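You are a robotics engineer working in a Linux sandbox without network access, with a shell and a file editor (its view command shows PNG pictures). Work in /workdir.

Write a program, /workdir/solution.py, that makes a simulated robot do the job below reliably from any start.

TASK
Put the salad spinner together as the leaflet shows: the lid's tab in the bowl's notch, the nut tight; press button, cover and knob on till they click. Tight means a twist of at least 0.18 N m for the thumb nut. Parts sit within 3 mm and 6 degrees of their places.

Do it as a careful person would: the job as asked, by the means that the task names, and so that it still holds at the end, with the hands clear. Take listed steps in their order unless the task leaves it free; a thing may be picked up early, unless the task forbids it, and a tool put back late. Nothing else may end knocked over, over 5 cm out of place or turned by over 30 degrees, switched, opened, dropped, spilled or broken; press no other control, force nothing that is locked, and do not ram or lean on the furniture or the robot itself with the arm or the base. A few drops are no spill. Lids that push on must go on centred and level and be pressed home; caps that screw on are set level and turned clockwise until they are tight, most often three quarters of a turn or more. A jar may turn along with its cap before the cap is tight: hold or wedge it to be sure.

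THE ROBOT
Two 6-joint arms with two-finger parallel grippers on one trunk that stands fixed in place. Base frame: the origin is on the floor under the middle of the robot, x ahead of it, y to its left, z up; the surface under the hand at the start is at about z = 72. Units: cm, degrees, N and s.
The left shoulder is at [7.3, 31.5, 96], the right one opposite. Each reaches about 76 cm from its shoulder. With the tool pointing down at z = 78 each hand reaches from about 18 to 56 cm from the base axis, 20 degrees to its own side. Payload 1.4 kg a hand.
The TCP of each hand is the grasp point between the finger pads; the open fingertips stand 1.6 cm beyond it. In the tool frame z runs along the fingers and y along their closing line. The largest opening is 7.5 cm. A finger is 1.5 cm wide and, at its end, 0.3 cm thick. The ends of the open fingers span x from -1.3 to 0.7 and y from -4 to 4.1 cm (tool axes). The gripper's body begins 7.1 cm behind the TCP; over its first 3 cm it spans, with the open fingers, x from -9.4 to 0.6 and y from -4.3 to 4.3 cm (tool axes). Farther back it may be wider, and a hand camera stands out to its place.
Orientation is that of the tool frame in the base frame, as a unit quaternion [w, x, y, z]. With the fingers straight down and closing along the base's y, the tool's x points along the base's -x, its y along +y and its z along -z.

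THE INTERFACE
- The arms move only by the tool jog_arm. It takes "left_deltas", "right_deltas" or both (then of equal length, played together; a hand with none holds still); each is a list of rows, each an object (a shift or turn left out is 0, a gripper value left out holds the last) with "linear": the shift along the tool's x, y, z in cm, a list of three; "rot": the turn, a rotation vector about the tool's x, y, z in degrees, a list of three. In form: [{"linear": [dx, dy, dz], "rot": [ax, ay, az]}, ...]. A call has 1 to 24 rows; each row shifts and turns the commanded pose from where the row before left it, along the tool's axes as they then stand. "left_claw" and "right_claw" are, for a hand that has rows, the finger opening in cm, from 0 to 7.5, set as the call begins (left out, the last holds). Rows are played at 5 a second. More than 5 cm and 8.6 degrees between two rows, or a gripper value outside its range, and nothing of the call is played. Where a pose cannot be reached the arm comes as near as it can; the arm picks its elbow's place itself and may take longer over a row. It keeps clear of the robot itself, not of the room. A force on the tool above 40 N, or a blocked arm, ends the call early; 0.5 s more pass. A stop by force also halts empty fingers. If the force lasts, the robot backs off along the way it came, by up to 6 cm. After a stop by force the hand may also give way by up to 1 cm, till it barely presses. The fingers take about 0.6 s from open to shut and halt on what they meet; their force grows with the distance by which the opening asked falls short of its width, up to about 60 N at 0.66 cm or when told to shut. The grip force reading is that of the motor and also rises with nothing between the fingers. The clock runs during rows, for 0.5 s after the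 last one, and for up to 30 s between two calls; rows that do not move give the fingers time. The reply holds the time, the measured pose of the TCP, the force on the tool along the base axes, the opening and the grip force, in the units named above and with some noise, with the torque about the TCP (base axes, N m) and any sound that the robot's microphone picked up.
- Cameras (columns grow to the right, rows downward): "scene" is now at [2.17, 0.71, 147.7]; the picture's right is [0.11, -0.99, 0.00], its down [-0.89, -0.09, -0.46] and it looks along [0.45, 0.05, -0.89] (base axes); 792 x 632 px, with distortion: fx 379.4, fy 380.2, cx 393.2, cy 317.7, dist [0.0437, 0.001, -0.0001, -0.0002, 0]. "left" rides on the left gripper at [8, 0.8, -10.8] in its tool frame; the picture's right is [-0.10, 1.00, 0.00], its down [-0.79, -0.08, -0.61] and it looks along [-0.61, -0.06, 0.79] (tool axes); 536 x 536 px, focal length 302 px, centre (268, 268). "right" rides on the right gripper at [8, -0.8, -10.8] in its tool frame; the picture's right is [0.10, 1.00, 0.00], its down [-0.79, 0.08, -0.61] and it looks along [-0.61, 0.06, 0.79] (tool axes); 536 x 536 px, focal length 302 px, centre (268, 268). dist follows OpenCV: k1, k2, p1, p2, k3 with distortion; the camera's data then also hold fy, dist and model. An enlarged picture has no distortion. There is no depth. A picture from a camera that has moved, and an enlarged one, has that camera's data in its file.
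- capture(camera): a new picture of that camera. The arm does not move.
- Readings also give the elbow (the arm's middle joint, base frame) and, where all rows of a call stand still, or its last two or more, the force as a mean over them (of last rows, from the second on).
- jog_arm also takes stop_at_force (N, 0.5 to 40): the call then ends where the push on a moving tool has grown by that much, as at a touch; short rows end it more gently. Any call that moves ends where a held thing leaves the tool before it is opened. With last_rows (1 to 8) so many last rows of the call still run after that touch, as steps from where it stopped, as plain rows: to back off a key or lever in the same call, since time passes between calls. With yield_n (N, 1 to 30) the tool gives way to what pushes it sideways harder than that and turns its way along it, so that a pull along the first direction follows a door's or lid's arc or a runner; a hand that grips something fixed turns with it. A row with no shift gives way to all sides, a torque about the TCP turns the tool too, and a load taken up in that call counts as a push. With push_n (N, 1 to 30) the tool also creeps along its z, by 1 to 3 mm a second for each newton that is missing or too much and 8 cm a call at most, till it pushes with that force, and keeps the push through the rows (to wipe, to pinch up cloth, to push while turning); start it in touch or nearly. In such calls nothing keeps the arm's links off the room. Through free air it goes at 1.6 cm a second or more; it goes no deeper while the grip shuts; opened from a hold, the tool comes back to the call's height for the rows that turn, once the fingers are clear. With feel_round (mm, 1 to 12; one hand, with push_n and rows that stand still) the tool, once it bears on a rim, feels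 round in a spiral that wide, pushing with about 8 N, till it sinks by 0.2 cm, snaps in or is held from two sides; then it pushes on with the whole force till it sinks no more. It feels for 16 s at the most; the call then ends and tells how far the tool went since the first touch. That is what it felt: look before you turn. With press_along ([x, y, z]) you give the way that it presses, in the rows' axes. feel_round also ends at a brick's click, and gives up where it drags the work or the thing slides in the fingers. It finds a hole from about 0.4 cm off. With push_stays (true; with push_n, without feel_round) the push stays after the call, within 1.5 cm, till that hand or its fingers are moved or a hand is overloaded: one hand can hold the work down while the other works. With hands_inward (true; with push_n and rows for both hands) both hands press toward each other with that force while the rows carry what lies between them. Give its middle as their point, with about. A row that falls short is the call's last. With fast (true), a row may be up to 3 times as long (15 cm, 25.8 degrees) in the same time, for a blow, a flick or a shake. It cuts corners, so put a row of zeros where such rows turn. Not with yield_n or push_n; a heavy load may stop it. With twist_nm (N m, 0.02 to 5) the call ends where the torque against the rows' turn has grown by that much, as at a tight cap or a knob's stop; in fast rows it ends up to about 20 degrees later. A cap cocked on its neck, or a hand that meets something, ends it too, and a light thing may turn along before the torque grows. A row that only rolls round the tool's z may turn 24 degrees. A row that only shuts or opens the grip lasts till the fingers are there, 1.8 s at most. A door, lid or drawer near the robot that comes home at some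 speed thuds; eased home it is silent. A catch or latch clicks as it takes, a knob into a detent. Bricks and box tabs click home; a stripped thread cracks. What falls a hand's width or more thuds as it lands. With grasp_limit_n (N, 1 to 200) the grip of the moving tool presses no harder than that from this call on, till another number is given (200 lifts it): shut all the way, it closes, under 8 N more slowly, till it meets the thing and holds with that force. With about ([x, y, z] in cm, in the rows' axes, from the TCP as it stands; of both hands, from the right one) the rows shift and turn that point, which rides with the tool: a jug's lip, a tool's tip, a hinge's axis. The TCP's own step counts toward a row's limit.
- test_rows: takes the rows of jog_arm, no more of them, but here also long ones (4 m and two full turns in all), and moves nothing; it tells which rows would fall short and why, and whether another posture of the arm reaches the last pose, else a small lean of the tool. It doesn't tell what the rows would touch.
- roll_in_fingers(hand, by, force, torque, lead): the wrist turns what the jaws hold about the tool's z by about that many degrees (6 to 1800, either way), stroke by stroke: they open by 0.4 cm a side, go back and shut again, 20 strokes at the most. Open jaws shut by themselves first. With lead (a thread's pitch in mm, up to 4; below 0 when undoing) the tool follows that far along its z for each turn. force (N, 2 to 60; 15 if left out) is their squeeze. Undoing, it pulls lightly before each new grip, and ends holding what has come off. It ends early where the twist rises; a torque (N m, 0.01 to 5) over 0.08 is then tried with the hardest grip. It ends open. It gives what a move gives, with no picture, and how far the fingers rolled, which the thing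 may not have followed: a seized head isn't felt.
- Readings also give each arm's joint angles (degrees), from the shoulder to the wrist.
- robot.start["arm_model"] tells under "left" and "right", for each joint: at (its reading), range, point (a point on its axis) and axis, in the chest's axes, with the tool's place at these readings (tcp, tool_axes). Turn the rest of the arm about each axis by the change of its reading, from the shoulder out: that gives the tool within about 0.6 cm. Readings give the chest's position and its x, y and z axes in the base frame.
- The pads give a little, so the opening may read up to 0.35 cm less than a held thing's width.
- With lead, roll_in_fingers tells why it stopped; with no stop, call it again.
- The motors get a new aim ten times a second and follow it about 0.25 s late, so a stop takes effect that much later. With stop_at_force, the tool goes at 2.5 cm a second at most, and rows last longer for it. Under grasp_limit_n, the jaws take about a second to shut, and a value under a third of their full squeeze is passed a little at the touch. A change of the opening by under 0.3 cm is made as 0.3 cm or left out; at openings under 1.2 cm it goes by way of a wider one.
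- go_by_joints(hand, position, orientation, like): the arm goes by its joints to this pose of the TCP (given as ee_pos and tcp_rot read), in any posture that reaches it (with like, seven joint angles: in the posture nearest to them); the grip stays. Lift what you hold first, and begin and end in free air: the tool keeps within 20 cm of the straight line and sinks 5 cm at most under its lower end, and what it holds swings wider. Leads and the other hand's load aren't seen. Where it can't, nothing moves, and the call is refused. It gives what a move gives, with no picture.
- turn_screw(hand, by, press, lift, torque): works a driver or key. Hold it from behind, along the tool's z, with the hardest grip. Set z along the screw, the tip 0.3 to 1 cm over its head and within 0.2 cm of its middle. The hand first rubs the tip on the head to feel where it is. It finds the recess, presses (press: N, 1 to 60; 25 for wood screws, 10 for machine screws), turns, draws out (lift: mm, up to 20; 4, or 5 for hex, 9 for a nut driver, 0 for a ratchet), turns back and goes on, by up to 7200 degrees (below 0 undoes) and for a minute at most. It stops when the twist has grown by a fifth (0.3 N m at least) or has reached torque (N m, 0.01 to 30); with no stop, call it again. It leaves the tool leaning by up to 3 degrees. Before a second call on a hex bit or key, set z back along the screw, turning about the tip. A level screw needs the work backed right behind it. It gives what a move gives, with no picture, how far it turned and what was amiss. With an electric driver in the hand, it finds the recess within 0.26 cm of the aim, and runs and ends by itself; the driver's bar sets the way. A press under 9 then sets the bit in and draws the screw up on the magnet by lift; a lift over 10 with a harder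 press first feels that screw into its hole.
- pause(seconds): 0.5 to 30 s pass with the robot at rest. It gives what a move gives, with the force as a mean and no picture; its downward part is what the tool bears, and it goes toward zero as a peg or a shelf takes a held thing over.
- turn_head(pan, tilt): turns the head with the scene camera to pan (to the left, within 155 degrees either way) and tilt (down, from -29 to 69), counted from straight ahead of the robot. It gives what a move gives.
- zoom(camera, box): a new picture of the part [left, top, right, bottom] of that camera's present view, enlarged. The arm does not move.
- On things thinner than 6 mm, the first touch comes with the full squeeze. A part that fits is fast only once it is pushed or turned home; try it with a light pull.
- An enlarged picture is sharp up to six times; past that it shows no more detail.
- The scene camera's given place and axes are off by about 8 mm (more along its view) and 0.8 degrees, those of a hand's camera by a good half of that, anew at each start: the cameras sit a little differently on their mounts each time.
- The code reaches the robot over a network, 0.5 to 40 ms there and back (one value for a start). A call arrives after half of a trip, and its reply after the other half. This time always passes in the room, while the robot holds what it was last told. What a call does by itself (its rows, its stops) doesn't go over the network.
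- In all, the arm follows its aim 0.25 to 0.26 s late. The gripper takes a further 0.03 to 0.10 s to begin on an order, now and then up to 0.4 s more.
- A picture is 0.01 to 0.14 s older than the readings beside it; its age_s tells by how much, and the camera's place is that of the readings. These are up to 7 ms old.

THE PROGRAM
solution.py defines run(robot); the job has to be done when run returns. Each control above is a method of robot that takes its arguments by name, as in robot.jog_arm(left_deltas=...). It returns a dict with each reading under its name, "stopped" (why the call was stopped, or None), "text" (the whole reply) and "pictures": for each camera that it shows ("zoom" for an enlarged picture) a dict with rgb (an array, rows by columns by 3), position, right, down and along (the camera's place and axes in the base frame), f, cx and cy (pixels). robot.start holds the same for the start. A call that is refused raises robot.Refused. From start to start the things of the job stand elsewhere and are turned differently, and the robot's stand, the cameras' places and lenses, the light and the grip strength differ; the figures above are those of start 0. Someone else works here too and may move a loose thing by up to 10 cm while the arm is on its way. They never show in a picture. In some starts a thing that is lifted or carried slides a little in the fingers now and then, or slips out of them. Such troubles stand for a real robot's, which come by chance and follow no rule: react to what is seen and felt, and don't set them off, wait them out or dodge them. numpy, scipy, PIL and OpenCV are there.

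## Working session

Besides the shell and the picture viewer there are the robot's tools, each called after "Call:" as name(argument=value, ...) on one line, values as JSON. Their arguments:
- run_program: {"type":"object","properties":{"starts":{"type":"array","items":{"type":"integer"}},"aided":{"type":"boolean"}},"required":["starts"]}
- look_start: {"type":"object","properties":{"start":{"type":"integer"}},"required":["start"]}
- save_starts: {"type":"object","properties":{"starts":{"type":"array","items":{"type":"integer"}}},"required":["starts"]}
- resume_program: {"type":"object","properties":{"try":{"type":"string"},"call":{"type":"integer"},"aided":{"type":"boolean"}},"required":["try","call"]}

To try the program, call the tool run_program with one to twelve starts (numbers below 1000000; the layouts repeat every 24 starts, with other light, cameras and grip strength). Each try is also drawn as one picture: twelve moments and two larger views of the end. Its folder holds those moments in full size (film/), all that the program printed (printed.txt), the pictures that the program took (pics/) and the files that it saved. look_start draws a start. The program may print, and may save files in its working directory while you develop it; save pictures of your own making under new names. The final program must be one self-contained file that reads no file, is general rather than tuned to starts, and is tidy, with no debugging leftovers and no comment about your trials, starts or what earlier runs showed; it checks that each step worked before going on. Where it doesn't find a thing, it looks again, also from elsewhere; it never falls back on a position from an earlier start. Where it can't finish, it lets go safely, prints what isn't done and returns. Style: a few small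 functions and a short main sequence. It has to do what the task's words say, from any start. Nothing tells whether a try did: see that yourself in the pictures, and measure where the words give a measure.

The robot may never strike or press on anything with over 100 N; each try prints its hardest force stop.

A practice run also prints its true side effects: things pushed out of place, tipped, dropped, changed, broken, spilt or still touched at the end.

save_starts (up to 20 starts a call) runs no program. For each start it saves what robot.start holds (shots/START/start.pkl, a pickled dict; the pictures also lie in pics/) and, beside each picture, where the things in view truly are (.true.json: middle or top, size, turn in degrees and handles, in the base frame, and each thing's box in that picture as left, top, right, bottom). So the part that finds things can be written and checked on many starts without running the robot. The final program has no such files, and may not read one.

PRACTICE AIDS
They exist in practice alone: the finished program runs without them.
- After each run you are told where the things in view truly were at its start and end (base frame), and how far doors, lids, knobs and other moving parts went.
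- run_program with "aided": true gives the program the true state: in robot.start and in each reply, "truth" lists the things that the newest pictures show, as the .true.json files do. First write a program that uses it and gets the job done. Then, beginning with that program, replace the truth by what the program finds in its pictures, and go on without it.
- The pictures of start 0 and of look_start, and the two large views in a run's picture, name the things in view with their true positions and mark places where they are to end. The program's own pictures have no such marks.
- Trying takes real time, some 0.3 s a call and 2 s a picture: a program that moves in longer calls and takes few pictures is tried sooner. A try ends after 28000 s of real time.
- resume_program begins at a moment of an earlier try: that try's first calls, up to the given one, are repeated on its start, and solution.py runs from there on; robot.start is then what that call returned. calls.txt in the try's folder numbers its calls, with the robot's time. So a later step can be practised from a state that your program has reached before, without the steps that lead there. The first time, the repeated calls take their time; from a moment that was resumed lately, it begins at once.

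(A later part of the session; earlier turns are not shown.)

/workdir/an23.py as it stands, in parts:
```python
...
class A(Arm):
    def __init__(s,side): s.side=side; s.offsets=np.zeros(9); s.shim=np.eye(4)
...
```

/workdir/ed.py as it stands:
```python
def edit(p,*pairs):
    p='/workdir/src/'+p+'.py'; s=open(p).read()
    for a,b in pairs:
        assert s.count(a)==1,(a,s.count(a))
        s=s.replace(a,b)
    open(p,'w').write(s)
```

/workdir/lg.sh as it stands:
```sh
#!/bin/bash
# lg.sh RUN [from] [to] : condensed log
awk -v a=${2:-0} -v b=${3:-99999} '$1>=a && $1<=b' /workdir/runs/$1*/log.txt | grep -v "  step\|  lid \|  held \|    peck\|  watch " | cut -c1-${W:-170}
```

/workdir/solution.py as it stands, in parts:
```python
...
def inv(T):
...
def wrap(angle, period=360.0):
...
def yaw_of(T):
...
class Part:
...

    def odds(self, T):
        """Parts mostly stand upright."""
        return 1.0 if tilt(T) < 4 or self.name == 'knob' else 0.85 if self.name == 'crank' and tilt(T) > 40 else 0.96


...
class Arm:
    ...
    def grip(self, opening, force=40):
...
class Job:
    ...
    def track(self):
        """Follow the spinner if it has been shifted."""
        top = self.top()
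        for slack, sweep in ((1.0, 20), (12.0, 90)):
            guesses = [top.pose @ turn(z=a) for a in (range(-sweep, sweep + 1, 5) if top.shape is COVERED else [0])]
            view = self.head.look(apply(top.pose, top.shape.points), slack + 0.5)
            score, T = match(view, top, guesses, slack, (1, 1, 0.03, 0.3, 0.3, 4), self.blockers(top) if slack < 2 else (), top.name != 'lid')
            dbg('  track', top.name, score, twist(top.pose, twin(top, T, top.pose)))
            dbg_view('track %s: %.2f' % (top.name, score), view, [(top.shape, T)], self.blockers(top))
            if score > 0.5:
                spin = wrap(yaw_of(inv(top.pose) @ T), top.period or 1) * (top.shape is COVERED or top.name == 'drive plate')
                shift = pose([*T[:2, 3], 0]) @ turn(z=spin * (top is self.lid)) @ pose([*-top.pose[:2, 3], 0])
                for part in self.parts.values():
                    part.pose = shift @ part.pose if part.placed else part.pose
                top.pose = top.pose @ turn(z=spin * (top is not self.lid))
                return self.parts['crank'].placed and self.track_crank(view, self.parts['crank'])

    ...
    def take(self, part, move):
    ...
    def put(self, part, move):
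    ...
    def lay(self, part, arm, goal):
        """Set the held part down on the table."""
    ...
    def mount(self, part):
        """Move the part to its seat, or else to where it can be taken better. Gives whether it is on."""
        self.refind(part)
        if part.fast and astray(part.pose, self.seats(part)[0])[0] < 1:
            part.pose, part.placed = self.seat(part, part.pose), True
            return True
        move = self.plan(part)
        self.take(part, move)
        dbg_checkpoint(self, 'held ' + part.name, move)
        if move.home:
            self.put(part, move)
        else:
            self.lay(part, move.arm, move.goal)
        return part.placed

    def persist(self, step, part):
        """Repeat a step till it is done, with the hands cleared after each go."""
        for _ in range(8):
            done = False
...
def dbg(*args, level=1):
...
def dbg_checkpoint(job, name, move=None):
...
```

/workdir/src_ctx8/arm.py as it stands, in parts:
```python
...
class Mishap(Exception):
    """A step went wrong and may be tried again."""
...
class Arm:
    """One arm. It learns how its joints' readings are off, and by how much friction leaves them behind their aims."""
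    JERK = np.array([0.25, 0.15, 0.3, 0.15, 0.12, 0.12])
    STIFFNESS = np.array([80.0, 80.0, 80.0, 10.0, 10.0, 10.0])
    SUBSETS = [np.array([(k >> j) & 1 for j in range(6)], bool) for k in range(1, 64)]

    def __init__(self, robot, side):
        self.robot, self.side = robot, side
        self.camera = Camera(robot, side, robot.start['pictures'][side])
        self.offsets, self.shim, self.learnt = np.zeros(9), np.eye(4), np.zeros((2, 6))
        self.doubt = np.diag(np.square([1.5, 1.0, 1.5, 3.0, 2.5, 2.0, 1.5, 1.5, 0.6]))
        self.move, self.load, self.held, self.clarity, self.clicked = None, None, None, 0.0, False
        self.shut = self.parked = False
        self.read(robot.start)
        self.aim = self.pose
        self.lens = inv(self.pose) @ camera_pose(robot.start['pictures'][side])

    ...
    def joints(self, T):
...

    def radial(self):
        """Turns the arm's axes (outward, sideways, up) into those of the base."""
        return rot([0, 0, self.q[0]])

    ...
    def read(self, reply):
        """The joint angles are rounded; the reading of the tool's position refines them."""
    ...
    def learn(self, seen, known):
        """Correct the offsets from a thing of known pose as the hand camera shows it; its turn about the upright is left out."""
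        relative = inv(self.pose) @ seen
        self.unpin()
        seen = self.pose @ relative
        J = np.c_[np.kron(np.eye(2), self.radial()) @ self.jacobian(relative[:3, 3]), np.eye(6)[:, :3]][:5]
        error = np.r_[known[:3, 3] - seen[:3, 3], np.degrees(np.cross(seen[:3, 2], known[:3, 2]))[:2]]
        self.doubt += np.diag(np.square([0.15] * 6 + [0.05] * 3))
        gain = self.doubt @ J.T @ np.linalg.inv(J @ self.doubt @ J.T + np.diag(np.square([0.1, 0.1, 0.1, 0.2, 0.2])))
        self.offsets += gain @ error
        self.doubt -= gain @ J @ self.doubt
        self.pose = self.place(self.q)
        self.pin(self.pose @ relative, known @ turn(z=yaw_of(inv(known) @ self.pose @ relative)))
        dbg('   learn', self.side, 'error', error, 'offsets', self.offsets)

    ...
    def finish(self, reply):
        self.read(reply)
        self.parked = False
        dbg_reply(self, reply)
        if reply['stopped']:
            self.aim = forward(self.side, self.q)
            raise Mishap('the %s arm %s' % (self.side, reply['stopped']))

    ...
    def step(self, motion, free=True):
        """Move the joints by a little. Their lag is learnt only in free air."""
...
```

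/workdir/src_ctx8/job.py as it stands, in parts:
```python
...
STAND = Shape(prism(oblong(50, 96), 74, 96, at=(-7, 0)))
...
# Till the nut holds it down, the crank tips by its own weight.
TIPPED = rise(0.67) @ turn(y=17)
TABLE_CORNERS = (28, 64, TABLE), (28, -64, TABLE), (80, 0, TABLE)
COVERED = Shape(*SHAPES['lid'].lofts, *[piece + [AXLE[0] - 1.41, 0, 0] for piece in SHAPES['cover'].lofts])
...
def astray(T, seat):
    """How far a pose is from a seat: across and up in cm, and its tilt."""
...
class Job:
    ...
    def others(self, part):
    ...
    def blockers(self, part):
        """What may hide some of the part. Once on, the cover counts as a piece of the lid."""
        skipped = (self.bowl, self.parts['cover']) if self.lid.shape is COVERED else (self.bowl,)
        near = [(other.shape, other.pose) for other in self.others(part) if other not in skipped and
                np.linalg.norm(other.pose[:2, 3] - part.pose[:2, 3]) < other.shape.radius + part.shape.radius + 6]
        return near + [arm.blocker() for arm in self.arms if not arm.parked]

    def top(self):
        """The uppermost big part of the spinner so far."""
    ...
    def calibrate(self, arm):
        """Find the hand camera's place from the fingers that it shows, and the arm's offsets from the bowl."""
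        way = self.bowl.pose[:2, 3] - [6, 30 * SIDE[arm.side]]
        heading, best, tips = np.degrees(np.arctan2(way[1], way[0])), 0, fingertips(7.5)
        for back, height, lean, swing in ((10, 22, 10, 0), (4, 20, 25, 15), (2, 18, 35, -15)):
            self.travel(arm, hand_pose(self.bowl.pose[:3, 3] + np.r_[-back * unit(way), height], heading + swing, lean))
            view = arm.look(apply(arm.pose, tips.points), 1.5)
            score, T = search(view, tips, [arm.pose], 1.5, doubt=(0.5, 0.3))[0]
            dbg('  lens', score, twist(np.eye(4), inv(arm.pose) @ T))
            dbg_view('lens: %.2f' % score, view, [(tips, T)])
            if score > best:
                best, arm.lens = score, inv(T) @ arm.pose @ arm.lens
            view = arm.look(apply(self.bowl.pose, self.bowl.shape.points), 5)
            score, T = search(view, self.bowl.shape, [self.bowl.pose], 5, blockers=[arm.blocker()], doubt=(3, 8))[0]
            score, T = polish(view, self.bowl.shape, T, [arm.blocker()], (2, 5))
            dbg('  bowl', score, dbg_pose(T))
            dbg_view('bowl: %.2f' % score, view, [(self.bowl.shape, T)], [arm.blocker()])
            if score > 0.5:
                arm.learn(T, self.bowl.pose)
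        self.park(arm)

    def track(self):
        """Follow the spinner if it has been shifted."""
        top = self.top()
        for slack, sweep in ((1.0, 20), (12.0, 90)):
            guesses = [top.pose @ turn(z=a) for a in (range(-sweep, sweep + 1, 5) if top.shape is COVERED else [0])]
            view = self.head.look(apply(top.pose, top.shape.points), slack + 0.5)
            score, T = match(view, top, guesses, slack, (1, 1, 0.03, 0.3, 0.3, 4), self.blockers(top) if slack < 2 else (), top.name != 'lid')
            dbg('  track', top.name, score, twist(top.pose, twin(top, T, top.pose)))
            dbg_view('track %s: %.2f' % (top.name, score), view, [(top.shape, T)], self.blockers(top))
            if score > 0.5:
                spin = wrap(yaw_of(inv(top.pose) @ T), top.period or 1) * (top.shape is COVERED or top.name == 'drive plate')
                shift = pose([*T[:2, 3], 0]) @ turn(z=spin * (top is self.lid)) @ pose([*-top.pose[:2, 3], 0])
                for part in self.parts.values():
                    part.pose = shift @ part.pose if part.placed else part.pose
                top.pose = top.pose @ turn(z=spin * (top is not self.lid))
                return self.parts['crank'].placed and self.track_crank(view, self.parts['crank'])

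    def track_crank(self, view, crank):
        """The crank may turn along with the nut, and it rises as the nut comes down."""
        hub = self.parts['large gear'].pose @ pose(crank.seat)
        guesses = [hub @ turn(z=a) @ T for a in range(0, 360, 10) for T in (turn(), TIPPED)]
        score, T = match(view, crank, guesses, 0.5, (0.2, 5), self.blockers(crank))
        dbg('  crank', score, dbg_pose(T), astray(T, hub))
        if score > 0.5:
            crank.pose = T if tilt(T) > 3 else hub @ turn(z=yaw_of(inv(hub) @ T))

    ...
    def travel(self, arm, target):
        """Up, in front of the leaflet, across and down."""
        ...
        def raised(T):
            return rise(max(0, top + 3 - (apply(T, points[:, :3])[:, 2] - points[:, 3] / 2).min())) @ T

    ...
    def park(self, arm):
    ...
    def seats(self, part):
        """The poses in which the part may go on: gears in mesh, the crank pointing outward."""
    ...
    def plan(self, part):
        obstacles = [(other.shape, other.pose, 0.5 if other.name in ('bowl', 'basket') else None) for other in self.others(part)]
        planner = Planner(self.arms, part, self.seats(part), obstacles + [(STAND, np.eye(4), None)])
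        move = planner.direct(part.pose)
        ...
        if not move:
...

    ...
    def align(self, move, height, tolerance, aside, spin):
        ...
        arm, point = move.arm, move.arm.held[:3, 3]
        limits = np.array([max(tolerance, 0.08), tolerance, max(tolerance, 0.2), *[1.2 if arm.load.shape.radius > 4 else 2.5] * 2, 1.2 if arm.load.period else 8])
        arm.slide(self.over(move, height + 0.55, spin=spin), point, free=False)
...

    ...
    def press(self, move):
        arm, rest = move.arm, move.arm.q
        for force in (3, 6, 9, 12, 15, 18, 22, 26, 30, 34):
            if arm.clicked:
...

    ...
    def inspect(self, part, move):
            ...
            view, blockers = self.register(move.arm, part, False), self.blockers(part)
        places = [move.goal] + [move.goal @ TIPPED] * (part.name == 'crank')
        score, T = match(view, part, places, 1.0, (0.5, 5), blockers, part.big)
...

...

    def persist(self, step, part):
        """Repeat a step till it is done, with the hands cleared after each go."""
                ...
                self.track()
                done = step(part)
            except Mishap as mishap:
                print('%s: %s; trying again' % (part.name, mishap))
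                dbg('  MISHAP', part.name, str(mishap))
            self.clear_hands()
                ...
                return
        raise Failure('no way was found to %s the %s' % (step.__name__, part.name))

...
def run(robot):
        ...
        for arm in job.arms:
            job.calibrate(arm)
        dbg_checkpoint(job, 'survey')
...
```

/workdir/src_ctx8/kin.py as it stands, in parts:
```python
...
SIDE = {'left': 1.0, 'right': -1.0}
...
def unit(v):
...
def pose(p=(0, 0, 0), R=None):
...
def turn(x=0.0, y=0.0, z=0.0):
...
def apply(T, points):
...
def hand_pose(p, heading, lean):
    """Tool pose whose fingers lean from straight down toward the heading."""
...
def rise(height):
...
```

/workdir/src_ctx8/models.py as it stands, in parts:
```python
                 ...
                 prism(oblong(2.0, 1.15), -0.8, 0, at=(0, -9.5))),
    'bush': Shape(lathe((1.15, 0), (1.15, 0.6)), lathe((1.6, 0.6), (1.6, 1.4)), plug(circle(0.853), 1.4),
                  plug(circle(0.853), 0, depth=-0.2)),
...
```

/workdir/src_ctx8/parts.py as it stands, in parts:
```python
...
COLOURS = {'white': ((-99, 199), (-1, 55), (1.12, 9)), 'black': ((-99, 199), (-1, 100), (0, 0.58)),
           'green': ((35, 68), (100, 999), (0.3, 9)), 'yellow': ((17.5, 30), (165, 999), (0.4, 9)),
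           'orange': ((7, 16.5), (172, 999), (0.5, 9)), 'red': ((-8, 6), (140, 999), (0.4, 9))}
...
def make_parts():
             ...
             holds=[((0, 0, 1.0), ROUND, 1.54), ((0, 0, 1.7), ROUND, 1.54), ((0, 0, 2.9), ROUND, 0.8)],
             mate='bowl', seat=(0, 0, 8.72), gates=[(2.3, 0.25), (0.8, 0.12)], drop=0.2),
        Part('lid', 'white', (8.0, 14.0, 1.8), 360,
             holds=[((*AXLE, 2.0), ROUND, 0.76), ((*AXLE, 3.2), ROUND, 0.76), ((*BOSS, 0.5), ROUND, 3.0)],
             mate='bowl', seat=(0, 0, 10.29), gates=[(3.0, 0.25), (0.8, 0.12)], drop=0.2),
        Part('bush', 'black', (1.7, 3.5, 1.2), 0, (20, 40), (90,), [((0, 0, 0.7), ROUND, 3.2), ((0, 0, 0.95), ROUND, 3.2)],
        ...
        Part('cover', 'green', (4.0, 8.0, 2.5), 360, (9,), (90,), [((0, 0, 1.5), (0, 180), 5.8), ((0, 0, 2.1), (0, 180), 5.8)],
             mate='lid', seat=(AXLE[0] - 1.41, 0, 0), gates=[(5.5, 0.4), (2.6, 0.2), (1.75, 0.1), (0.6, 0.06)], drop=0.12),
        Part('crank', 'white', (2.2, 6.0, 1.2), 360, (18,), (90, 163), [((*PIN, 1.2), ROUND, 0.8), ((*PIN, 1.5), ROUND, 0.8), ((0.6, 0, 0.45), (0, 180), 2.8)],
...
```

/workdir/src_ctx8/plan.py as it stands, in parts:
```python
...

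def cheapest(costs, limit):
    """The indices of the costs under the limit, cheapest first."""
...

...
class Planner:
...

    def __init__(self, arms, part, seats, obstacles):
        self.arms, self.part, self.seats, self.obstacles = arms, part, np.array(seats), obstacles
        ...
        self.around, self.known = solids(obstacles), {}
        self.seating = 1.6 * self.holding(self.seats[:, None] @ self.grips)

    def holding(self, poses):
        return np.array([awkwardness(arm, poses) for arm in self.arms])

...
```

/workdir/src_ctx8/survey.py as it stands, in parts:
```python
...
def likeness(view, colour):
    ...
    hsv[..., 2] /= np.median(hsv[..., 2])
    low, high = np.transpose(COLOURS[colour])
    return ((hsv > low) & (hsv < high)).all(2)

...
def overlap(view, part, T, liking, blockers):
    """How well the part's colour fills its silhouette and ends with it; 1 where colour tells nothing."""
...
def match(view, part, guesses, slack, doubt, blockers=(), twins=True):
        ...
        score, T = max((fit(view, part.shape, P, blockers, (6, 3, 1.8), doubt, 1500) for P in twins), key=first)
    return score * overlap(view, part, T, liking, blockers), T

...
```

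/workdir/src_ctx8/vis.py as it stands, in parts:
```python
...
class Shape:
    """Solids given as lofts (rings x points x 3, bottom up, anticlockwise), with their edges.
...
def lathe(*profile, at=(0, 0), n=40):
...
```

```bash
cd /workdir && cat an23.py && cat > e50.py <<'E'
from ed import edit
edit('plan',
('''def cheapest(costs, limit):''','''def screening(T, eye, point):
    """What it costs that the wrist, in these tool poses, stands between the eye and the point."""
    wrist = T[..., :3, :3] @ [-4.4, 0, -14] + T[..., :3, 3]
    return (np.maximum(15 - np.linalg.norm(np.cross(wrist - eye, unit(point - eye)), axis=-1), 0) / 5) ** 2


def cheapest(costs, limit):'''),
('''    def __init__(self, arms, part, seats, obstacles):''','''    def __init__(self, arms, part, seats, obstacles, eye):'''),
('''        self.seating = 1.6 * self.holding(self.seats[:, None] @ self.grips)
''','''        self.seating = 1.6 * self.holding(self.seats[:, None] @ self.grips)
        if part.name == 'basket':
            self.seating += screening(self.seats[:, None] @ self.grips, eye, apply(seats[0], part.shape.middle))
'''))
edit('job',
("obstacles + [(STAND, np.eye(4), None)])","obstacles + [(STAND, np.eye(4), None)], self.head.pose[:3, 3])"),
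('''        """What may hide some of the part. Once on, the cover counts as a piece of the lid."""
        skipped = (self.bowl, self.parts['cover']) if self.lid.shape is COVERED else (self.bowl,)
''','''        """What may hide some of the part. The bowl is clear, and once on, the cover counts as a piece of the lid."""
        skipped = [self.bowl] + [self.parts['cover']] * (self.lid.shape is COVERED)
        skipped += [other for other in self.others(part) if other.big and other.placed and part.big and part.placed]
'''))
E
python e50.py
```

```text
from dev import *
import sys
from multiprocessing import Pool
S=surveys(); K={**pickle.load(open('v/keep0.pkl','rb')),**pickle.load(open('v/keep12.pkl','rb'))}
class A(Arm):
    def __init__(s,side): s.side=side; s.offsets=np.zeros(9); s.shim=np.eye(4)
arms=[A('left'),A('right')]; P=make_parts(); STAND=(Shape(prism(oblong(46,96),80,90,at=(-7.5,0))),np.eye(4),None)
def lean(G): return np.degrees(np.arccos(-G[2,2]))*np.sign(G[2,0]*-1)
def desc(m): return '%s%d/%d'%(m.arm.side[0],lean(m.start@m.grip),lean(m.goal@m.grip))
def layout(k):
    t0=time.time()
    for n,p in P.items():
        t=S[k]['truth'][NAMES[n]]; T=K[k,n][0].copy(); mid=apply(T,p.shape.middle if n!='crank' else (2.6,0,1.3))
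        if n=='bowl': p.pose=pose([55,round((T[1,3]-3)/5)*5+3,72])@turn(z=-90)
        elif not t['tilt']: p.pose=true_poses(n,t)[0]
        else: p.pose=pose(t['centre']-mid)@T
    line=''
    for n,p in list(P.items())[1:]:
        obs=[(q.shape,q.pose,0.5 if q.name in('bowl','basket') else None) for q in P.values() if q is not p]+[STAND]
        seat=P[p.mate].pose@pose(p.seat); goals=[seat@turn(z=a) for a in range(0,360,30 if n=='drive plate' else p.period or 15)]
        pl=Planner(arms,p,goals,obs); start=p.pose; txt=''
        for it in range(4):
            m=pl.direct(start); c0=m.cost if m else np.inf
            if c0>3 and not p.big: m=pl.detour(start,[np.array([35,y,72.8]) for y in (25,0,-25)],min(c0,20)) or m
            if not m: txt+='--'; break
            if m.home: txt+='%s:%.1f'%(desc(m),m.cost); break
            txt+=desc(m)+'(%.0f)>'%c0; t=tilt(m.goal); rest=0 if t<45 else p.lying[0]
            start=resting(p,pose(R=rot(unit(np.cross(UP,m.goal[:3,2]))*(rest-t)))@m.goal,*apply(m.goal,p.shape.middle)[:2],72.8)
        if not m or m.cost>2 or '>' in txt: line+=' %s=%s'%(n.replace(' ','')[:6],txt)
        p.pose=seat
    return '%2d y%3d %3.0fs'%(k,P['bowl'].pose[1,3],time.time()-t0)+line
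if __name__=='__main__':
    with Pool(4) as pool:
        for l in pool.map(layout,sorted(S)): print(l)
```

```bash
cd /workdir && cat > e51.py <<'E'
from ed import edit
edit('survey',
('''    low, high = np.transpose(COLOURS[colour])
''','''    if colour == 'black':
        hsv[..., 1] *= np.minimum(2 * hsv[..., 2], 1)
    low, high = np.transpose(COLOURS[colour])
'''),
("    return score * overlap(view, part, T, liking, blockers), T","    return score * max(overlap(view, part, T, liking, blockers), 0.7), T"))
edit('models',("Shape(lathe((1.15, 0), (1.15, 0.6)), lathe((1.6, 0.6)","Shape(lathe((1.03, 0), (1.15, 0.12), (1.15, 0.6)), lathe((1.6, 0.6)"))
edit('arm',
('''        self.robot, self.side = robot, side
''','''        self.robot, self.side, self.name = robot, side, side + ' arm'
'''),
('''        self.offsets, self.shim, self.learnt = np.zeros(9), np.eye(4), np.zeros((2, 6))
        self.doubt = np.diag(np.square([1.5, 1.0, 1.5, 3.0, 2.5, 2.0, 1.5, 1.5, 0.6]))
''','''        self.offsets, self.doubt, self.shim, self.learnt = np.zeros(9), self.DOUBT, np.eye(4), np.zeros((2, 6))
'''),
('''    STIFFNESS =''','''    DOUBT = np.diag(np.square([1.5, 1.0, 1.5, 3.0, 2.5, 2.0, 1.5, 1.5, 0.6]))
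    STIFFNESS ='''),
('''        self.doubt += np.diag(np.square([0.15] * 6 + [0.05] * 3))
''','''        self.doubt = self.doubt + np.diag(np.square([0.15] * 6 + [0.05] * 3))
'''),
('''    def radial(self):''','''    def within(self, T, elbow):
        """The pose, drawn in toward the shoulder till the elbow is bent this far."""
        inward = unit(np.r_[[6, 30 * SIDE[self.side]] - T[:2, 3], 0])
        poses = np.array([pose(way * inward) @ T for way in np.arange(0, 20, 0.5)])
        return poses[np.argmax(self.joints(poses)[:, 2] >= elbow)]

    def radial(self):'''),
("raise Mishap('the %s arm %s' % (self.side, reply['stopped']))","raise Mishap('the %s %s' % (self.name, reply['stopped']))"))
edit('job',
('''        """Find the hand camera's place from the fingers that it shows, and the arm's offsets from the bowl."""
        way = self.bowl.pose[:2, 3] - [6, 30 * SIDE[arm.side]]
''','''        """Find the hand camera's place from the fingers that it shows, and the arm's offsets from the bowl. Gives whether that went well."""
        arm.offsets, arm.doubt, before = np.zeros(9), arm.DOUBT, self.bowl.pose
        way = before[:2, 3] - [6, 30 * SIDE[arm.side]]
'''),
("self.travel(arm, hand_pose(self.bowl.pose[:3, 3] + np.r_[-back * unit(way), height], heading + swing, lean))",
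 "self.travel(arm, arm.within(hand_pose(before[:3, 3] + np.r_[-back * unit(way), height], heading + swing, lean), -35))"),
('''                arm.learn(T, self.bowl.pose)
        self.park(arm)
''','''                arm.learn(T, self.bowl.pose)
        self.park(arm)
        self.track()
        return arm.offsets.any() and astray(self.bowl.pose, before)[0] < 0.5
'''),
("(top.shape is COVERED or top.name == 'drive plate')","(top.shape is COVERED or top.name == 'drive plate' or top is self.bowl and slack > 1)"),
("shift = pose([*T[:2, 3], 0]) @ turn(z=spin * (top is self.lid))","shift = pose([*T[:2, 3], 0]) @ turn(z=spin * (top is self.lid))"),
("            return rise(max(0, top + 3 - (apply(T, points[:, :3])[:, 2] - points[:, 3] / 2).min())) @ T","            return arm.within(rise(max(0, top + 3 - (apply(T, points[:, :3])[:, 2] - points[:, 3] / 2).min())) @ T, -52)"),
("            job.calibrate(arm)","            job.persist(job.calibrate, arm)"),
('''    def persist(self, step, part):''','''    def persist(self, step, thing):'''),
('''                done = step(part)
            except Mishap as mishap:
                print('%s: %s; trying again' % (part.name, mishap))
                dbg('  MISHAP', part.name, str(mishap))''','''                done = step(thing)
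            except Mishap as mishap:
                print('%s: %s; trying again' % (thing.name, mishap))
                dbg('  MISHAP', thing.name, str(mishap))'''),
("(step.__name__, part.name))","(step.__name__, thing.name))"),
# cover
("1.2 if arm.load.period else 8])","np.clip(2 * arm.load.play, 0.6, 1.2) if arm.load.period else 8])"),
("for force in (3, 6, 9, 12, 15, 18, 22, 26, 30, 34):","for force in (3, 6, 9, 12, 15, 18, 21, 24, 27):"),
# crank
("places = [move.goal] + [move.goal @ TIPPED] * (part.name == 'crank')","places = [move.goal @ T for T in (TIPPED if part.name == 'crank' else [turn()])]"),
("for a in range(0, 360, 10) for T in (turn(), TIPPED)]","for a in range(0, 360, 10) for T in TIPPED]"),
)
edit('plan' if 'TIPPED = ' in open('/workdir/src/plan.py').read() else 'job',("TIPPED = rise(0.67) @ turn(y=17)","TIPPED = [rise(0.67 * share) @ turn(y=17 * share) for share in (0, 0.5, 1)]"))
edit('parts',
("gates=[(2.3, 0.25), (0.8, 0.12)], drop=0.2)","gates=[(2.3, 0.25), (0.8, 0.12)], drop=0.2, play=1)"),
("gates=[(3.0, 0.25), (0.8, 0.12)], drop=0.2)","gates=[(3.0, 0.25), (0.8, 0.12)], drop=0.2, play=1)"),
("(0.6, 0.06)], drop=0.12)","(0.6, 0.06)], drop=0.05, play=0.3)"))
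E
python e51.py && python an35.py; grep -h "cover.* down\| down \[" runs/04*/log.txt | head -0; for f in runs/0[34]*/log.txt; do grep -B1 "checkpoint down cover" $f | grep "down \[" | sed "s|^|$(basename $(dirname $f)) |"; done | cut -c1-110; sed -i 's/pl=Planner(arms,p,goals,obs)/pl=Planner(arms,p,goals,obs,np.array([2,0,147.]))/; s/if not m or m.cost>2 or/if n=="basket" or not m or m.cost>2 or/' an23.py; python an23.py
```

```text
049_start4 250 f 847 edge 0.86 overlap 1.00 clarity 0.96 way rms 0.68 median 103.06838 part 30.912323
049_start4 254 f 1255 edge 0.77 overlap 1.00 clarity 0.92 way rms 1.00 median 77.72509 part 25.489574
049_start4 258 f 1420 edge 0.77 overlap 1.00 clarity 0.91 way rms 0.89 median 60.302155 part 21.883162
049_start10 299 f 861 edge 0.86 overlap 1.00 clarity 0.96 way rms 0.70 median 115.0345 part 29.625462
049_start10 303 f 1274 edge 0.78 overlap 1.00 clarity 0.94 way rms 1.02 median 92.029564 part 22.234955
049_start10 306 f 1408 edge 0.75 overlap 1.00 clarity 0.90 way rms 1.07 median 67.48789 part 16.213612
044_start2  562  567   down [-0.1   0.05  0.4   1.42  0.19 -0.16]
044_start2  645  649   down [ 0.36  0.08  0.6  -0.75 -1.16 -0.35]
044_start2  722  730   down [ 0.05 -0.01  0.16 -1.08 -0.51  0.34]
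044_start3  528  545   down [ 0.05  0.03  0.21 -1.67 -1.5   0.19]
049_start0  589  585   down [ 0.12 -0.07  0.28 -1.01 -0.2   0.78]
049_start0  687  674   down [ 0.06 -0.06  0.14  0.56 -0.56  0.56]
 0 y  8   5s basket=r40/40:0.2 cover=l45/45:5.3 knob=l42/-40(8)>l34/35:0.0
 1 y  3   8s basket=r35/35:0.1 cover=l45/45:3.9 crank=r0/0(7)>l40/40:0.8 knob=l47/-40(inf)>r40/40:0.0
 2 y  3  12s basket=r35/35:0.1 bush=l2/-29(6)>l29/29:0.3 cover=l10/10(inf)>r50/50:3.9 crank=r0/0(3)>l40/40:0.8 knob=l-2/0(4)>l-36/50:0.4
 3 y -2  12s basket=r29/29:0.1 smallg=l5/-19(8)>l35/35:0.1 cover=l30/29(6)>r45/45:4.0 crank=r0/0(5)>r25/25:0.8 knob=l43/-40(inf)>r40/40:0.1
 4 y -7   5s basket=r25/25:0.0 cover=r-19/-19:4.8 knob=l18/19(inf)>l-30/54:0.9
 5 y  3  11s basket=r35/35:0.1 bush=l5/-29(6)>l29/29:0.3 cover=l45/45:3.9 crank=r19/0(6)>l40/40:0.8 knob=l-37/50:3.3
 6 y -2   5s basket=r29/29:0.1 cover=r-25/-29:5.6 crank=r25/25:2.6 knob=l45/-40(inf)>r39/40:0.1
 7 y-12   6s basket=r19/19:0.0 cover=r-17/-14:4.4 nut=r21/-10(4)>r25/25:0.0 knob=l38/40(inf)>r-41/45:0.7
 8 y-12   7s basket=r19/19:0.0 lid=l40/40:2.8 largeg=l50/50:2.3 cover=l19/19(inf)>r29/29:3.8 knob=l38/40(inf)>r-41/45:0.7
 9 y  8   7s basket=r40/40:0.2 cover=l40/40:4.5 crank=r0/0(inf)>l35/35:1.1 knob=l19/19(inf)>l-36/50:0.5
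10 y -2  17s basket=r30/29:0.0 bush=l-3/-29(inf)>l35/35:0.3 button=l-35/50(inf)>l-33/40:0.1 cover=l13/10(8)>l50/50:4.7 crank=r0/0(3)>r25/25:0.5 knob=l45/-40(inf)>r39/40:0.1
11 y -2   7s basket=r30/29:0.1 cover=r-20/-19(6)>r45/45:3.5 crank=r0/0(6)>r25/25:0.8 knob=l-37/50:2.8
12 y  8  13s basket=r40/40:0.2 smallg=l-17/9(inf)>l-37/54:1.3 cover=l-29/-29:5.7 crank=r0/0(10)>l35/35:1.1 knob=l20/-19(inf)>l-36/50:1.4
13 y -2   9s basket=r29/29:0.0 cover=l33/29(7)>r45/45:4.0 crank=r0/0(4)>r25/25:0.8 nut=r21/-10(5)>r29/29:0.0 knob=l7/9(inf)>l-36/50:0.4
14 y-12   5s basket=r19/19:0.0 cover=r-17/-25:4.0 knob=l38/40(inf)>r-41/45:0.7
15 y-12  14s basket=r19/19:0.0 bush=l11/-29(4)>r40/40:0.6 largeg=l50/50:2.8 button=l-34/50(inf)>l-33/40:0.1 cover=r-21/-19:4.8 crank=r0/0(5)>r19/19:1.0 knob=l42/40(inf)>r-41/45:0.7
16 y  3   4s basket=r35/35:0.1 cover=l46/45:5.5 knob=l-27/59:3.2
17 y -2   6s basket=r25/25:0.1 cover=r-22/-29(6)>r45/45:3.5 nut=r24/-10(6)>r29/29:0.0 knob=l43/-40(inf)>r40/40:0.1
18 y -2   9s basket=r29/29:0.0 smallg=l18/-19(9)>l35/35:0.1 cover=r45/45:5.2 crank=r10/0(4)>r25/25:0.6 knob=l46/-40(inf)>r39/40:0.1
19 y -7   6s basket=r25/25:0.0 lid=l50/50:2.2 bush=l34/10(inf)>l40/40:0.3 cover=r38/35:5.3 crank=r0/0(6)>r19/19:0.8 nut=r18/-10(5)>r24/25:0.0 knob=l20/19(inf)>l-30/54:0.9
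20 y -7   5s basket=r25/25:0.0 drivep=r50/50:2.4 cover=r-40/-40:7.8 nut=r17/-10(5)>r24/25:0.0 knob=l-32/54:3.1
21 y  8   6s basket=r40/40:0.2 cover=r-13/-10(6)>l44/45:4.0 crank=r0/0(9)>r35/35:1.1 knob=l-37/50:3.7
22 y  3   5s basket=r35/35:0.1 cover=r50/50:4.2 nut=r16/-10(7)>r34/35:0.0 knob=l40/40(10)>r-36/50:0.4
23 y  3   7s basket=r35/35:0.1 bush=l1/-29(6)>l29/29:0.3 cover=l-19/-19(inf)>r50/50:4.1 crank=r0/0(6)>r29/29:1.1 knob=l21/40(5)>r-36/50:0.4
```

```bash
cd /workdir && cat > e52.py <<'E'
from ed import edit
edit('parts',
('''    def odds(self, T):''','''    def shun(self, grip):
        """Make grips like this one, which went wrong, a worse choice."""
        grips, _, ranks = self.grips
        ranks += 0.7 * ((grips[:, :3, :3] * grip[:3, :3]).sum((1, 2)) > 2.85)

    def odds(self, T):'''))
edit('job',
("spin = wrap(yaw_of(inv(top.pose) @ T), top.period or 1) *","spin = wrap(yaw_of(inv(top.pose) @ T), top.period or 360) *"),
('''        self.take(part, move)
        dbg_checkpoint(self, 'held ' + part.name, move)
        if move.home:
            self.put(part, move)
        else:
            self.lay(part, move.arm, move.goal)
''','''        try:
            self.take(part, move)
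            dbg_checkpoint(self, 'held ' + part.name, move)
            if move.home:
                self.put(part, move)
            else:
                self.lay(part, move.arm, move.goal)
        except Mishap:
            part.shun(move.grip)
            raise
'''))
E
python e52.py && python build.py level=2 && python -m pyflakes solution.py 2>/dev/null | head; python -c "import ast;ast.parse(open('/workdir/solution.py').read())"
```

```text
(no output)
```

Call:
run_program(starts=[31,28,34,29])

```text
start 31: the program ran to its end; ended at 1987 s after 2376 calls; force stops 0; side effects: none; picture: runs/050_start31/film.png
truly, at the start (base frame, cm): spinner basket middle [57.0, -33.0, 76.5], turned -90.0 degrees; drive plate middle [54.3, -53.4, 75.2], turned 2.0 degrees; spinner lid middle [58.0, 15.7, 76.0], turned -88.0 degrees; bearing bush middle [41.0, 6.0, 73.5], turned -76.0 degrees; small gear middle [44.1, 13.1, 73.6], turned -85.0 degrees; large gear middle [42.3, 22.7, 74.6], turned -88.0 degrees; crank arm middle [40.1, -38.0, 74.1], turned -49.0 degrees; brake button middle [45.5, 31.6, 74.0], turned -86.0 degrees; gear cover middle [35.1, -24.9, 74.0], turned 51.0 degrees; thumb nut middle [37.1, -55.6, 73.3], turned -63.0 degrees; crank knob middle [64.2, 29.9, 74.0], turned -133.0 degrees; left drying board middle [53.6, 20.6, 72.4], turned -88.0 degrees; spinner bowl middle [55.0, -12.0, 76.9], turned -90.0 degrees; right drying board middle [52.5, -43.0, 72.4], turned -90.0 degrees
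truly, at the end (base frame, cm): spinner basket middle [54.9, -11.8, 76.6], turned -67.0 degrees; spinner lid middle [54.6, -11.8, 84.4], turned -87.0 degrees; bearing bush middle [54.8, -11.8, 82.3], turned 164.0 degrees; small gear middle [54.8, -11.8, 83.9], turned -173.0 degrees; large gear middle [54.9, -15.2, 84.8], turned -91.0 degrees; crank arm middle [40.1, -38.0, 74.1], turned -49.0 degrees; brake button middle [54.5, -5.8, 83.5], turned -114.0 degrees; gear cover middle [35.0, -0.3, 73.6], turned -165.0 degrees; thumb nut middle [37.1, -55.6, 73.3], turned -63.0 degrees; crank knob middle [64.5, 29.7, 74.0], turned -55.0 degrees; right drying board middle [52.5, -43.0, 72.4], turned -90.0 degrees
bush: it does not sit right; trying again
cover: it would not go on; trying again
cover: it would not go on; trying again
cover: it would not go on; trying again
cover: it would not go on; trying again
cover: it would not go on; trying again
cover: it would not go on; trying again
Stopped: no way was found to mount the cover
Not done: cover, crank, nut, knob, tightening the nut
real time 2396 s, cpu 283 s, calls 2376

start 28: the program ran to its end; ended at 1276 s after 979 calls; force stops 0; side effects: none; picture: runs/050_start28/film.png
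truly, at the start (base frame, cm): spinner basket middle [58.3, -29.1, 76.5], turned -92.0 degrees; drive plate middle [61.3, -51.0, 75.2], turned 43.0 degrees; spinner lid middle [57.1, 18.4, 76.0], turned -83.0 degrees; bearing bush middle [40.5, 11.2, 73.5], turned -11.0 degrees; small gear middle [38.9, 30.7, 73.6], turned 14.0 degrees; large gear middle [38.7, 21.7, 74.6], turned -100.0 degrees; crank arm middle [38.0, -33.9, 73.8], turned -88.0 degrees; brake button middle [46.0, 33.8, 74.0], turned 62.0 degrees; gear cover middle [43.0, -23.2, 74.4], turned -6.0 degrees; thumb nut middle [36.7, -56.3, 72.7], turned -163.0 degrees; crank knob middle [55.9, 37.3, 74.0], turned 167.0 degrees; right drying board middle [53.5, -38.9, 72.4], turned -92.0 degrees; left drying board middle [52.2, 22.9, 72.4], turned -83.0 degrees
truly, at the end (base frame, cm): spinner basket middle [54.5, -7.3, 76.6], turned -83.0 degrees; spinner lid middle [54.3, -7.4, 84.4], turned -91.0 degrees; bearing bush middle [54.5, -7.4, 82.3], turned -20.0 degrees; small gear middle [54.4, -7.3, 83.9], turned -2.0 degrees; large gear middle [54.5, -10.9, 84.8], turned -177.0 degrees; crank arm middle [54.7, -13.5, 87.0], turned -84.0 degrees; brake button middle [54.6, -1.4, 83.5], turned 16.0 degrees; gear cover middle [54.4, -9.5, 83.8], turned -91.0 degrees; thumb nut middle [54.4, -10.9, 87.3], turned -115.0 degrees; crank knob middle [55.0, -16.4, 88.3], turned -174.0 degrees; right drying board middle [53.5, -38.9, 72.4], turned -92.0 degrees
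The spinner is together.
real time 1565 s, cpu 162 s, calls 979

start 34: the program ran to its end; ended at 1460 s after 1150 calls; force stops 0; side effects: none; picture: runs/050_start34/film.png
truly, at the start (base frame, cm): spinner basket middle [55.0, -23.0, 76.5], turned -91.0 degrees; drive plate middle [62.7, -43.9, 75.2], turned 155.0 degrees; spinner lid middle [55.9, 19.9, 76.0], turned -89.0 degrees; bearing bush middle [36.0, 12.1, 73.1], turned 132.0 degrees; small gear middle [42.8, 18.6, 73.6], turned 121.0 degrees; large gear middle [39.8, 29.9, 74.6], turned -91.0 degrees; crank arm middle [39.1, -22.8, 74.1], turned 142.0 degrees; brake button middle [42.8, 46.0, 73.2], turned 43.0 degrees; gear cover middle [35.4, -11.5, 74.0], turned 4.0 degrees; thumb nut middle [36.2, -38.8, 73.5], turned -36.0 degrees; crank knob middle [61.8, 33.5, 74.0], turned 73.0 degrees; spinner bowl middle [55.0, -2.0, 76.9], turned -90.0 degrees; left drying board middle [51.5, 24.8, 72.4], turned -89.0 degrees; right drying board middle [50.4, -32.9, 72.4], turned -91.0 degrees
truly, at the end (base frame, cm): spinner basket middle [54.4, -2.4, 76.6], turned -79.0 degrees; drive plate middle [54.3, -2.4, 82.1], turned -153.0 degrees; spinner lid middle [54.1, -2.5, 84.4], turned -94.0 degrees; bearing bush middle [54.3, -2.5, 82.3], turned 104.0 degrees; small gear middle [54.3, -2.4, 83.9], turned 123.0 degrees; large gear middle [54.1, -6.0, 84.8], turned -96.0 degrees; crank arm middle [54.0, -8.6, 87.0], turned -92.0 degrees; brake button middle [54.8, 3.5, 83.5], turned -24.0 degrees; gear cover middle [54.2, -4.5, 83.8], turned -95.0 degrees; thumb nut middle [54.1, -5.9, 87.3], turned -9.0 degrees; crank knob middle [53.8, -11.5, 88.3], turned -26.0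 degrees; right drying board middle [50.4, -32.9, 72.4], turned -91.0 degrees
The spinner is together.
real time 1617 s, cpu 186 s, calls 1150

start 29: the program ran to its end; ended at 1131 s after 1011 calls; force stops 0; side effects: none; picture: runs/050_start29/film.png
truly, at the start (base frame, cm): spinner basket middle [57.0, -18.0, 76.5], turned -90.0 degrees; drive plate middle [55.4, -42.8, 75.2], turned 14.0 degrees; spinner lid middle [56.8, 25.5, 76.0], turned -90.0 degrees; bearing bush middle [37.0, 25.0, 73.2], turned -50.0 degrees; small gear middle [40.2, 46.6, 73.3], turned -158.0 degrees; large gear middle [36.5, 36.7, 74.3], turned -46.0 degrees; crank arm middle [37.0, -44.4, 73.9], turned 75.0 degrees; brake button middle [57.5, 48.5, 73.2], turned 23.0 degrees; gear cover middle [37.4, 2.7, 73.6], turned -53.0 degrees; thumb nut middle [41.2, -30.9, 73.5], turned -124.0 degrees; crank knob middle [57.7, 43.4, 74.0], turned 15.0 degrees; right drying board middle [52.5, -28.0, 72.4], turned -90.0 degrees; left drying board middle [52.5, 30.5, 72.4], turned -90.0 degrees
truly, at the end (base frame, cm): spinner basket middle [55.0, 2.5, 76.6], turned -66.0 degrees; drive plate middle [55.0, 2.4, 82.1], turned 58.0 degrees; spinner lid middle [54.8, 2.6, 84.8], turned -125.0 degrees; bearing bush middle [54.9, 2.4, 82.6], turned -109.0 degrees; small gear middle [51.1, 5.3, 83.5], turned 16.0 degrees; large gear middle [53.0, -0.4, 85.1], turned -162.0 degrees; crank arm middle [37.0, -44.4, 73.9], turned 75.0 degrees; brake button middle [58.4, 7.4, 83.8], turned -56.0 degrees; gear cover middle [45.7, -18.1, 74.4], turned -167.0 degrees; thumb nut middle [41.2, -30.9, 73.5], turned -124.0 degrees; crank knob middle [57.7, 43.4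, 74.0], turned 15.0 degrees
cover: the lid is out of sight; trying again
cover: the lid is out of sight; trying again
cover: the lid is out of sight; trying again
cover: the lid is out of sight; trying again
cover: the lid is out of sight; trying again
cover: the lid is out of sight; trying again
cover: the lid is out of sight; trying again
Stopped: no way was found to mount the cover
Not done: cover, crank, nut, knob, tightening the nut
real time 1115 s, cpu 233 s, calls 1011
```

```bash
cd /workdir; W=190 ./lg.sh 050_start29 0 520 | grep -v "  find\|lens\|align\|press \|at grip\|gripped\|sight" | cut -c1-190
```

```text
   6   10    REPLY capture ['taken']
  36   10   track bowl 0.78 [ 0.01 -0.   -0.   -0.01  0.   -0.  ]
  40   39   bowl 0.70 (56.14 1.74 71.83 t5.0 y-86.6)
  40   39    learn left error [-1.2   1.32  0.17  3.31  3.68] offsets [-0.09 -0.44 -0.43  5.61  1.11 -0.13  2.   -1.22  0.71]
  44   43   bowl 0.75 (54.55 2.82 72.88 t2.4 y-86.9)
  44   43    learn left error [ 0.45  0.21 -1.03 -0.49 -2.32] offsets [-0.43 -0.48  0.07  3.83  1.45 -0.49  1.6  -0.52  0.05]
  48   46   bowl 0.75 (54.89 2.95 71.91 t0.8 y-85.4)
  48   46    learn left error [ 0.13  0.14 -0.33  0.35 -1.6 ] offsets [ 0.05 -0.49  0.63  2.87  1.09 -2.47  1.16 -0.81  0.02]
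  52   55   track bowl 0.78 [-0.    0.   -0.   -0.01  0.   -0.  ]
  53   55   track bowl 0.77 [ 0.   -0.   -0.   -0.01  0.   -0.  ]
  57   62   bowl 0.69 (54.90 2.16 71.77 t1.0 y-91.3)
  57   62    learn right error [ 0.05  0.91  0.22  0.37 -1.05] offsets [ 0.44 -0.01 -0.06 -0.99 -0.24  0.19 -0.5   0.18 -0.07]
  61   66   bowl 0.69 (55.13 3.94 71.28 t0.7 y-88.3)
  61   66    learn right error [-0.18 -0.87  0.7  -0.34 -0.76] offsets [ 0.45 -0.36  0.43 -1.23  0.06  2.42 -0.54 -0.58  0.3 ]
  65   69   bowl 0.77 (54.34 2.82 72.62 t0.8 y-93.1)
  65   69    learn right error [ 0.42  0.07 -0.41 -0.45  0.41] offsets [ 0.23 -0.31 -0.33 -0.23  0.11  2.7  -0.29 -0.27 -0.21]
  69   78   track bowl 0.77 [ 0.   -0.   -0.   -0.01  0.   -0.  ]
  69   78 == checkpoint survey real 107 cpu 36
  70   78   track bowl 0.77 [-0.   -0.   -0.   -0.01  0.   -0.  ]
  71   78   refind basket 0.90 (57.17 -17.94 72.79 t0.0 y4.7)
  71   78   plan basket right home cost 0.06 q [  4.32  42.23   2.37 -78.75  -0.07  -2.58] [ 25.49  58.17 -27.71 -64.59   2.34   0.88] grip [-0.66 -8.22  7.74]
  88  102 == checkpoint held basket real 123 cpu 39
 100  112   PECK basket 9.00 to [-0.62  0.08  7.56 -0.16 -2.03  0.33]
 110  118   PECK basket 1.90 to [-0.26 -0.08  1.3  -0.43  0.2  -0.12]
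 112  119   down [-0.12  0.09  1.   -0.16 -0.04  0.04]
 112  119 == checkpoint down basket real 142 cpu 42
 120  131   INSPECT basket 0.78 (54.78 2.99 72.89 t0.1 y31.7) [0.18 0.   0.04] yaw -0.32
 120  131 == checkpoint basket real 148 cpu 43
 121  131   track basket 0.75 [-0.04 -0.05 -0.15  0.22 -0.13  0.  ]
 122  131   refind drive plate 0.79 (55.57 -42.69 73.85 t0.1 y14.4)
 122  131   plan drive plate right home cost 0.03 q [-13.96  46.12   7.13 -87.31  -1.19  -4.21] [ 34.39  56.34 -29.75 -60.7   -2.77  -6.41] grip [-0.57  0.33  2.29]
 140  157 == checkpoint held drive plate real 166 cpu 48
 148  166   PECK drive plate 2.30 to [-0.27 -0.    1.45  0.57  0.04  0.22]
 160  172   PECK drive plate 0.80 to [-0.22  0.    0.12  0.66  0.57  0.26]
 162  173   down [-0.06 -0.01 -0.04  0.66  0.31  0.25]
 162  173 == checkpoint down drive plate real 185 cpu 50
 170  185   INSPECT drive plate 0.82 (54.77 3.01 80.67 t0.1 y60.2) [0.13 0.04 0.15] yaw 0.15
 170  185 == checkpoint drive plate real 192 cpu 52
 171  185   track drive plate 0.82 [-0.16 -0.01 -0.    0.02  0.18  0.15]
 172  185   refind lid 0.82 (56.85 25.58 73.88 t0.0 y-89.7)
 172  185   plan lid left home cost 0.17 q [ -5.8   46.72   0.38 -77.92 -12.81 -18.6 ] [-32.18  51.09 -28.01 -56.15   0.04   4.34] grip [ 3.18 -0.47  3.35]
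 191  214 == checkpoint held lid real 213 cpu 58
 203  225   PECK lid 3.00 to [-0.38 -0.03  1.76 -1.02 -0.78 -0.12]
 215  233   PECK lid 0.80 to [ 0.18  0.05  0.45 -0.8   0.49 -0.53]
 225  238   PECK lid 0.80 to [ 0.11  0.03  0.45 -0.83  0.74 -0.42]
 233  242   PECK lid 0.80 to [ 0.05  0.1   0.47 -0.84  0.68  1.15]
 241  247   PECK lid 0.80 to [ 0.03 -0.04  0.4  -0.8   1.08 -1.38]
 249  251   PECK lid 0.80 to [-0.13 -0.01  0.42 -1.39  1.02  2.36]
 257  256   PECK lid 0.80 to [-0.12  0.04  0.35 -0.45  1.61 -2.17]
 262  259   down [-0.1   0.04  0.34 -0.49  1.68 -2.17]
 262  259 == checkpoint down lid real 270 cpu 63
 270  271   INSPECT lid 0.85 (54.68 3.08 82.59 t1.9 y-92.1) [0.09 0.3  1.97] yaw -2.15
 270  271 == checkpoint lid real 277 cpu 65
 271  271   track lid 0.68 [ 0.08  0.07  0.18  0.21  0.93 -2.35]
 272  271   refind bush 0.92 (37.26 24.93 72.75 t35.8 y-0.4)
 273  271   plan bush left to (31.50 24.00 72.80 t0.0 y-15.0) cost 2.25 q [ -8.39  31.67  31.65 -71.83   0.92  10.62] [-13.11  55.81   2.64 -31.47  -0.12   0.78] grip [0.89 0.   1.85]
 291  296 == checkpoint held bush real 296 cpu 70
 299  306   laid (31.31 24.02 72.76 t0.4 y-14.7) lowest 72.75
 306  315   track lid 0.77 [ 0.11  0.01 -0.    0.33  1.43 -2.32]
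 307  315   refind bush 0.93 (31.36 24.10 72.43 t0.8 y-17.7)
 307  315   plan bush left home cost 0.83 q [  -3.14   16.17   66.38 -107.61  -22.29  -37.75] [-27.08  48.78 -19.57 -61.07  -9.91 -13.19] grip [-0.47  0.27  2.05]
 325  338 == checkpoint held bush real 323 cpu 74
 340  352   PECK bush 3.05 to [ 0.05 -0.06  2.23 -0.32 -2.23 -0.39]
 347  356   PECK bush 1.65 to [-0.    0.01  0.81 -0.37 -1.11  0.43]
 352  359   down [ 0.51  0.01  0.59 -0.32 -2.28  0.45]
 352  359 == checkpoint down bush real 347 cpu 76
 357  363   INSPECT bush 0.82 (54.97 3.05 81.67 t0.2 y-15.0) [0.06 0.01 0.17] yaw -0.05
 360  372 == checkpoint bush real 355 cpu 77
 361  372   track lid 0.78 [ 0.03 -0.06 -0.    0.21  1.42 -2.12]
 362  372   refind small gear 0.68 (39.83 46.06 72.88 t28.3 y24.4)
 362  372   plan small gear left home cost 1.23 q [ 33.19  41.58  14.26 -61.94  -1.27  54.31] [-25.78  50.52 -25.97 -53.19 -17.32 -27.9 ] grip [-0.27 -0.47  1.77]
 381  395 == checkpoint held small gear real 373 cpu 82
 393  411   PECK small gear 1.55 to [-0.2  -0.07  0.77 -0.14 -0.63 -0.33]
 395  412   down [-0.06 -0.06  0.08 -0.12 -0.47 -0.32]
 395  412 == checkpoint down small gear real 387 cpu 84
 400  416   INSPECT small gear 0.78 (54.93 2.94 83.02 t0.1 y-120.3) [0.09 0.14 0.13] yaw -0.53
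 403  425 == checkpoint small gear real 394 cpu 85
 404  425   track lid 0.77 [-0.01  0.   -0.    0.22  1.41 -2.11]
 405  425   refind large gear 0.78 (36.53 36.45 73.11 t14.5 y45.4)
 405  425   plan large gear left home cost 0.09 q [  16.82   21.22   72.69 -140.88   -5.32    3.82] [-32.06  51.43 -29.21 -55.29   0.07   4.4 ] grip [-0.47  0.27  2.75]
 424  450 == checkpoint held large gear real 414 cpu 92
 452  474   PECK large gear 4.63 to [-0.05  0.    3.95  0.9  -3.06 -0.47]
 461  479   PECK large gear 1.10 to [-0.19  0.04  0.15  0.61 -0.01 -0.14]
 464  481   down [-0.02  0.04  0.06  0.32 -0.43  0.04]
 464  481 == checkpoint down large gear real 454 cpu 98
 469  485   INSPECT large gear 0.76 (54.95 -0.39 83.17 t0.1 y0.2) [0.04 0.04 0.2 ] yaw -0.04
 472  496 == checkpoint large gear real 464 cpu 101
 473  496   track lid 0.76 [-0.09  0.06 -0.01  0.22  1.4  -2.49]
 474  496   refind button 0.95 (57.34 48.57 71.97 t0.0 y-0.3)
 474  496   plan button left home cost 0.03 q [ 21.14  62.62 -29.07 -56.42  -3.32  -3.65] [-22.66  50.88 -29.99 -43.83  -3.56  -4.44] grip [-0.29 -0.08  3.27]
 491  518 == checkpoint held button real 482 cpu 105
 507  534   PECK button 1.38 to [ 0.    0.02  0.05  0.19 -0.43 -0.08]
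 508  534   down [ 0.01  0.02  0.06  0.21 -0.45 -0.13]
 508  534 == checkpoint down button real 499 cpu 107
 511  537    REPLY go_by_joints ['heard: snap']
 517  541   INSPECT button 0.83 (54.88 9.06 82.23 t0.1 y-45.3) [0.04 0.08 0.15] yaw -0.33
 520  549 == checkpoint button real 514 cpu 108
```

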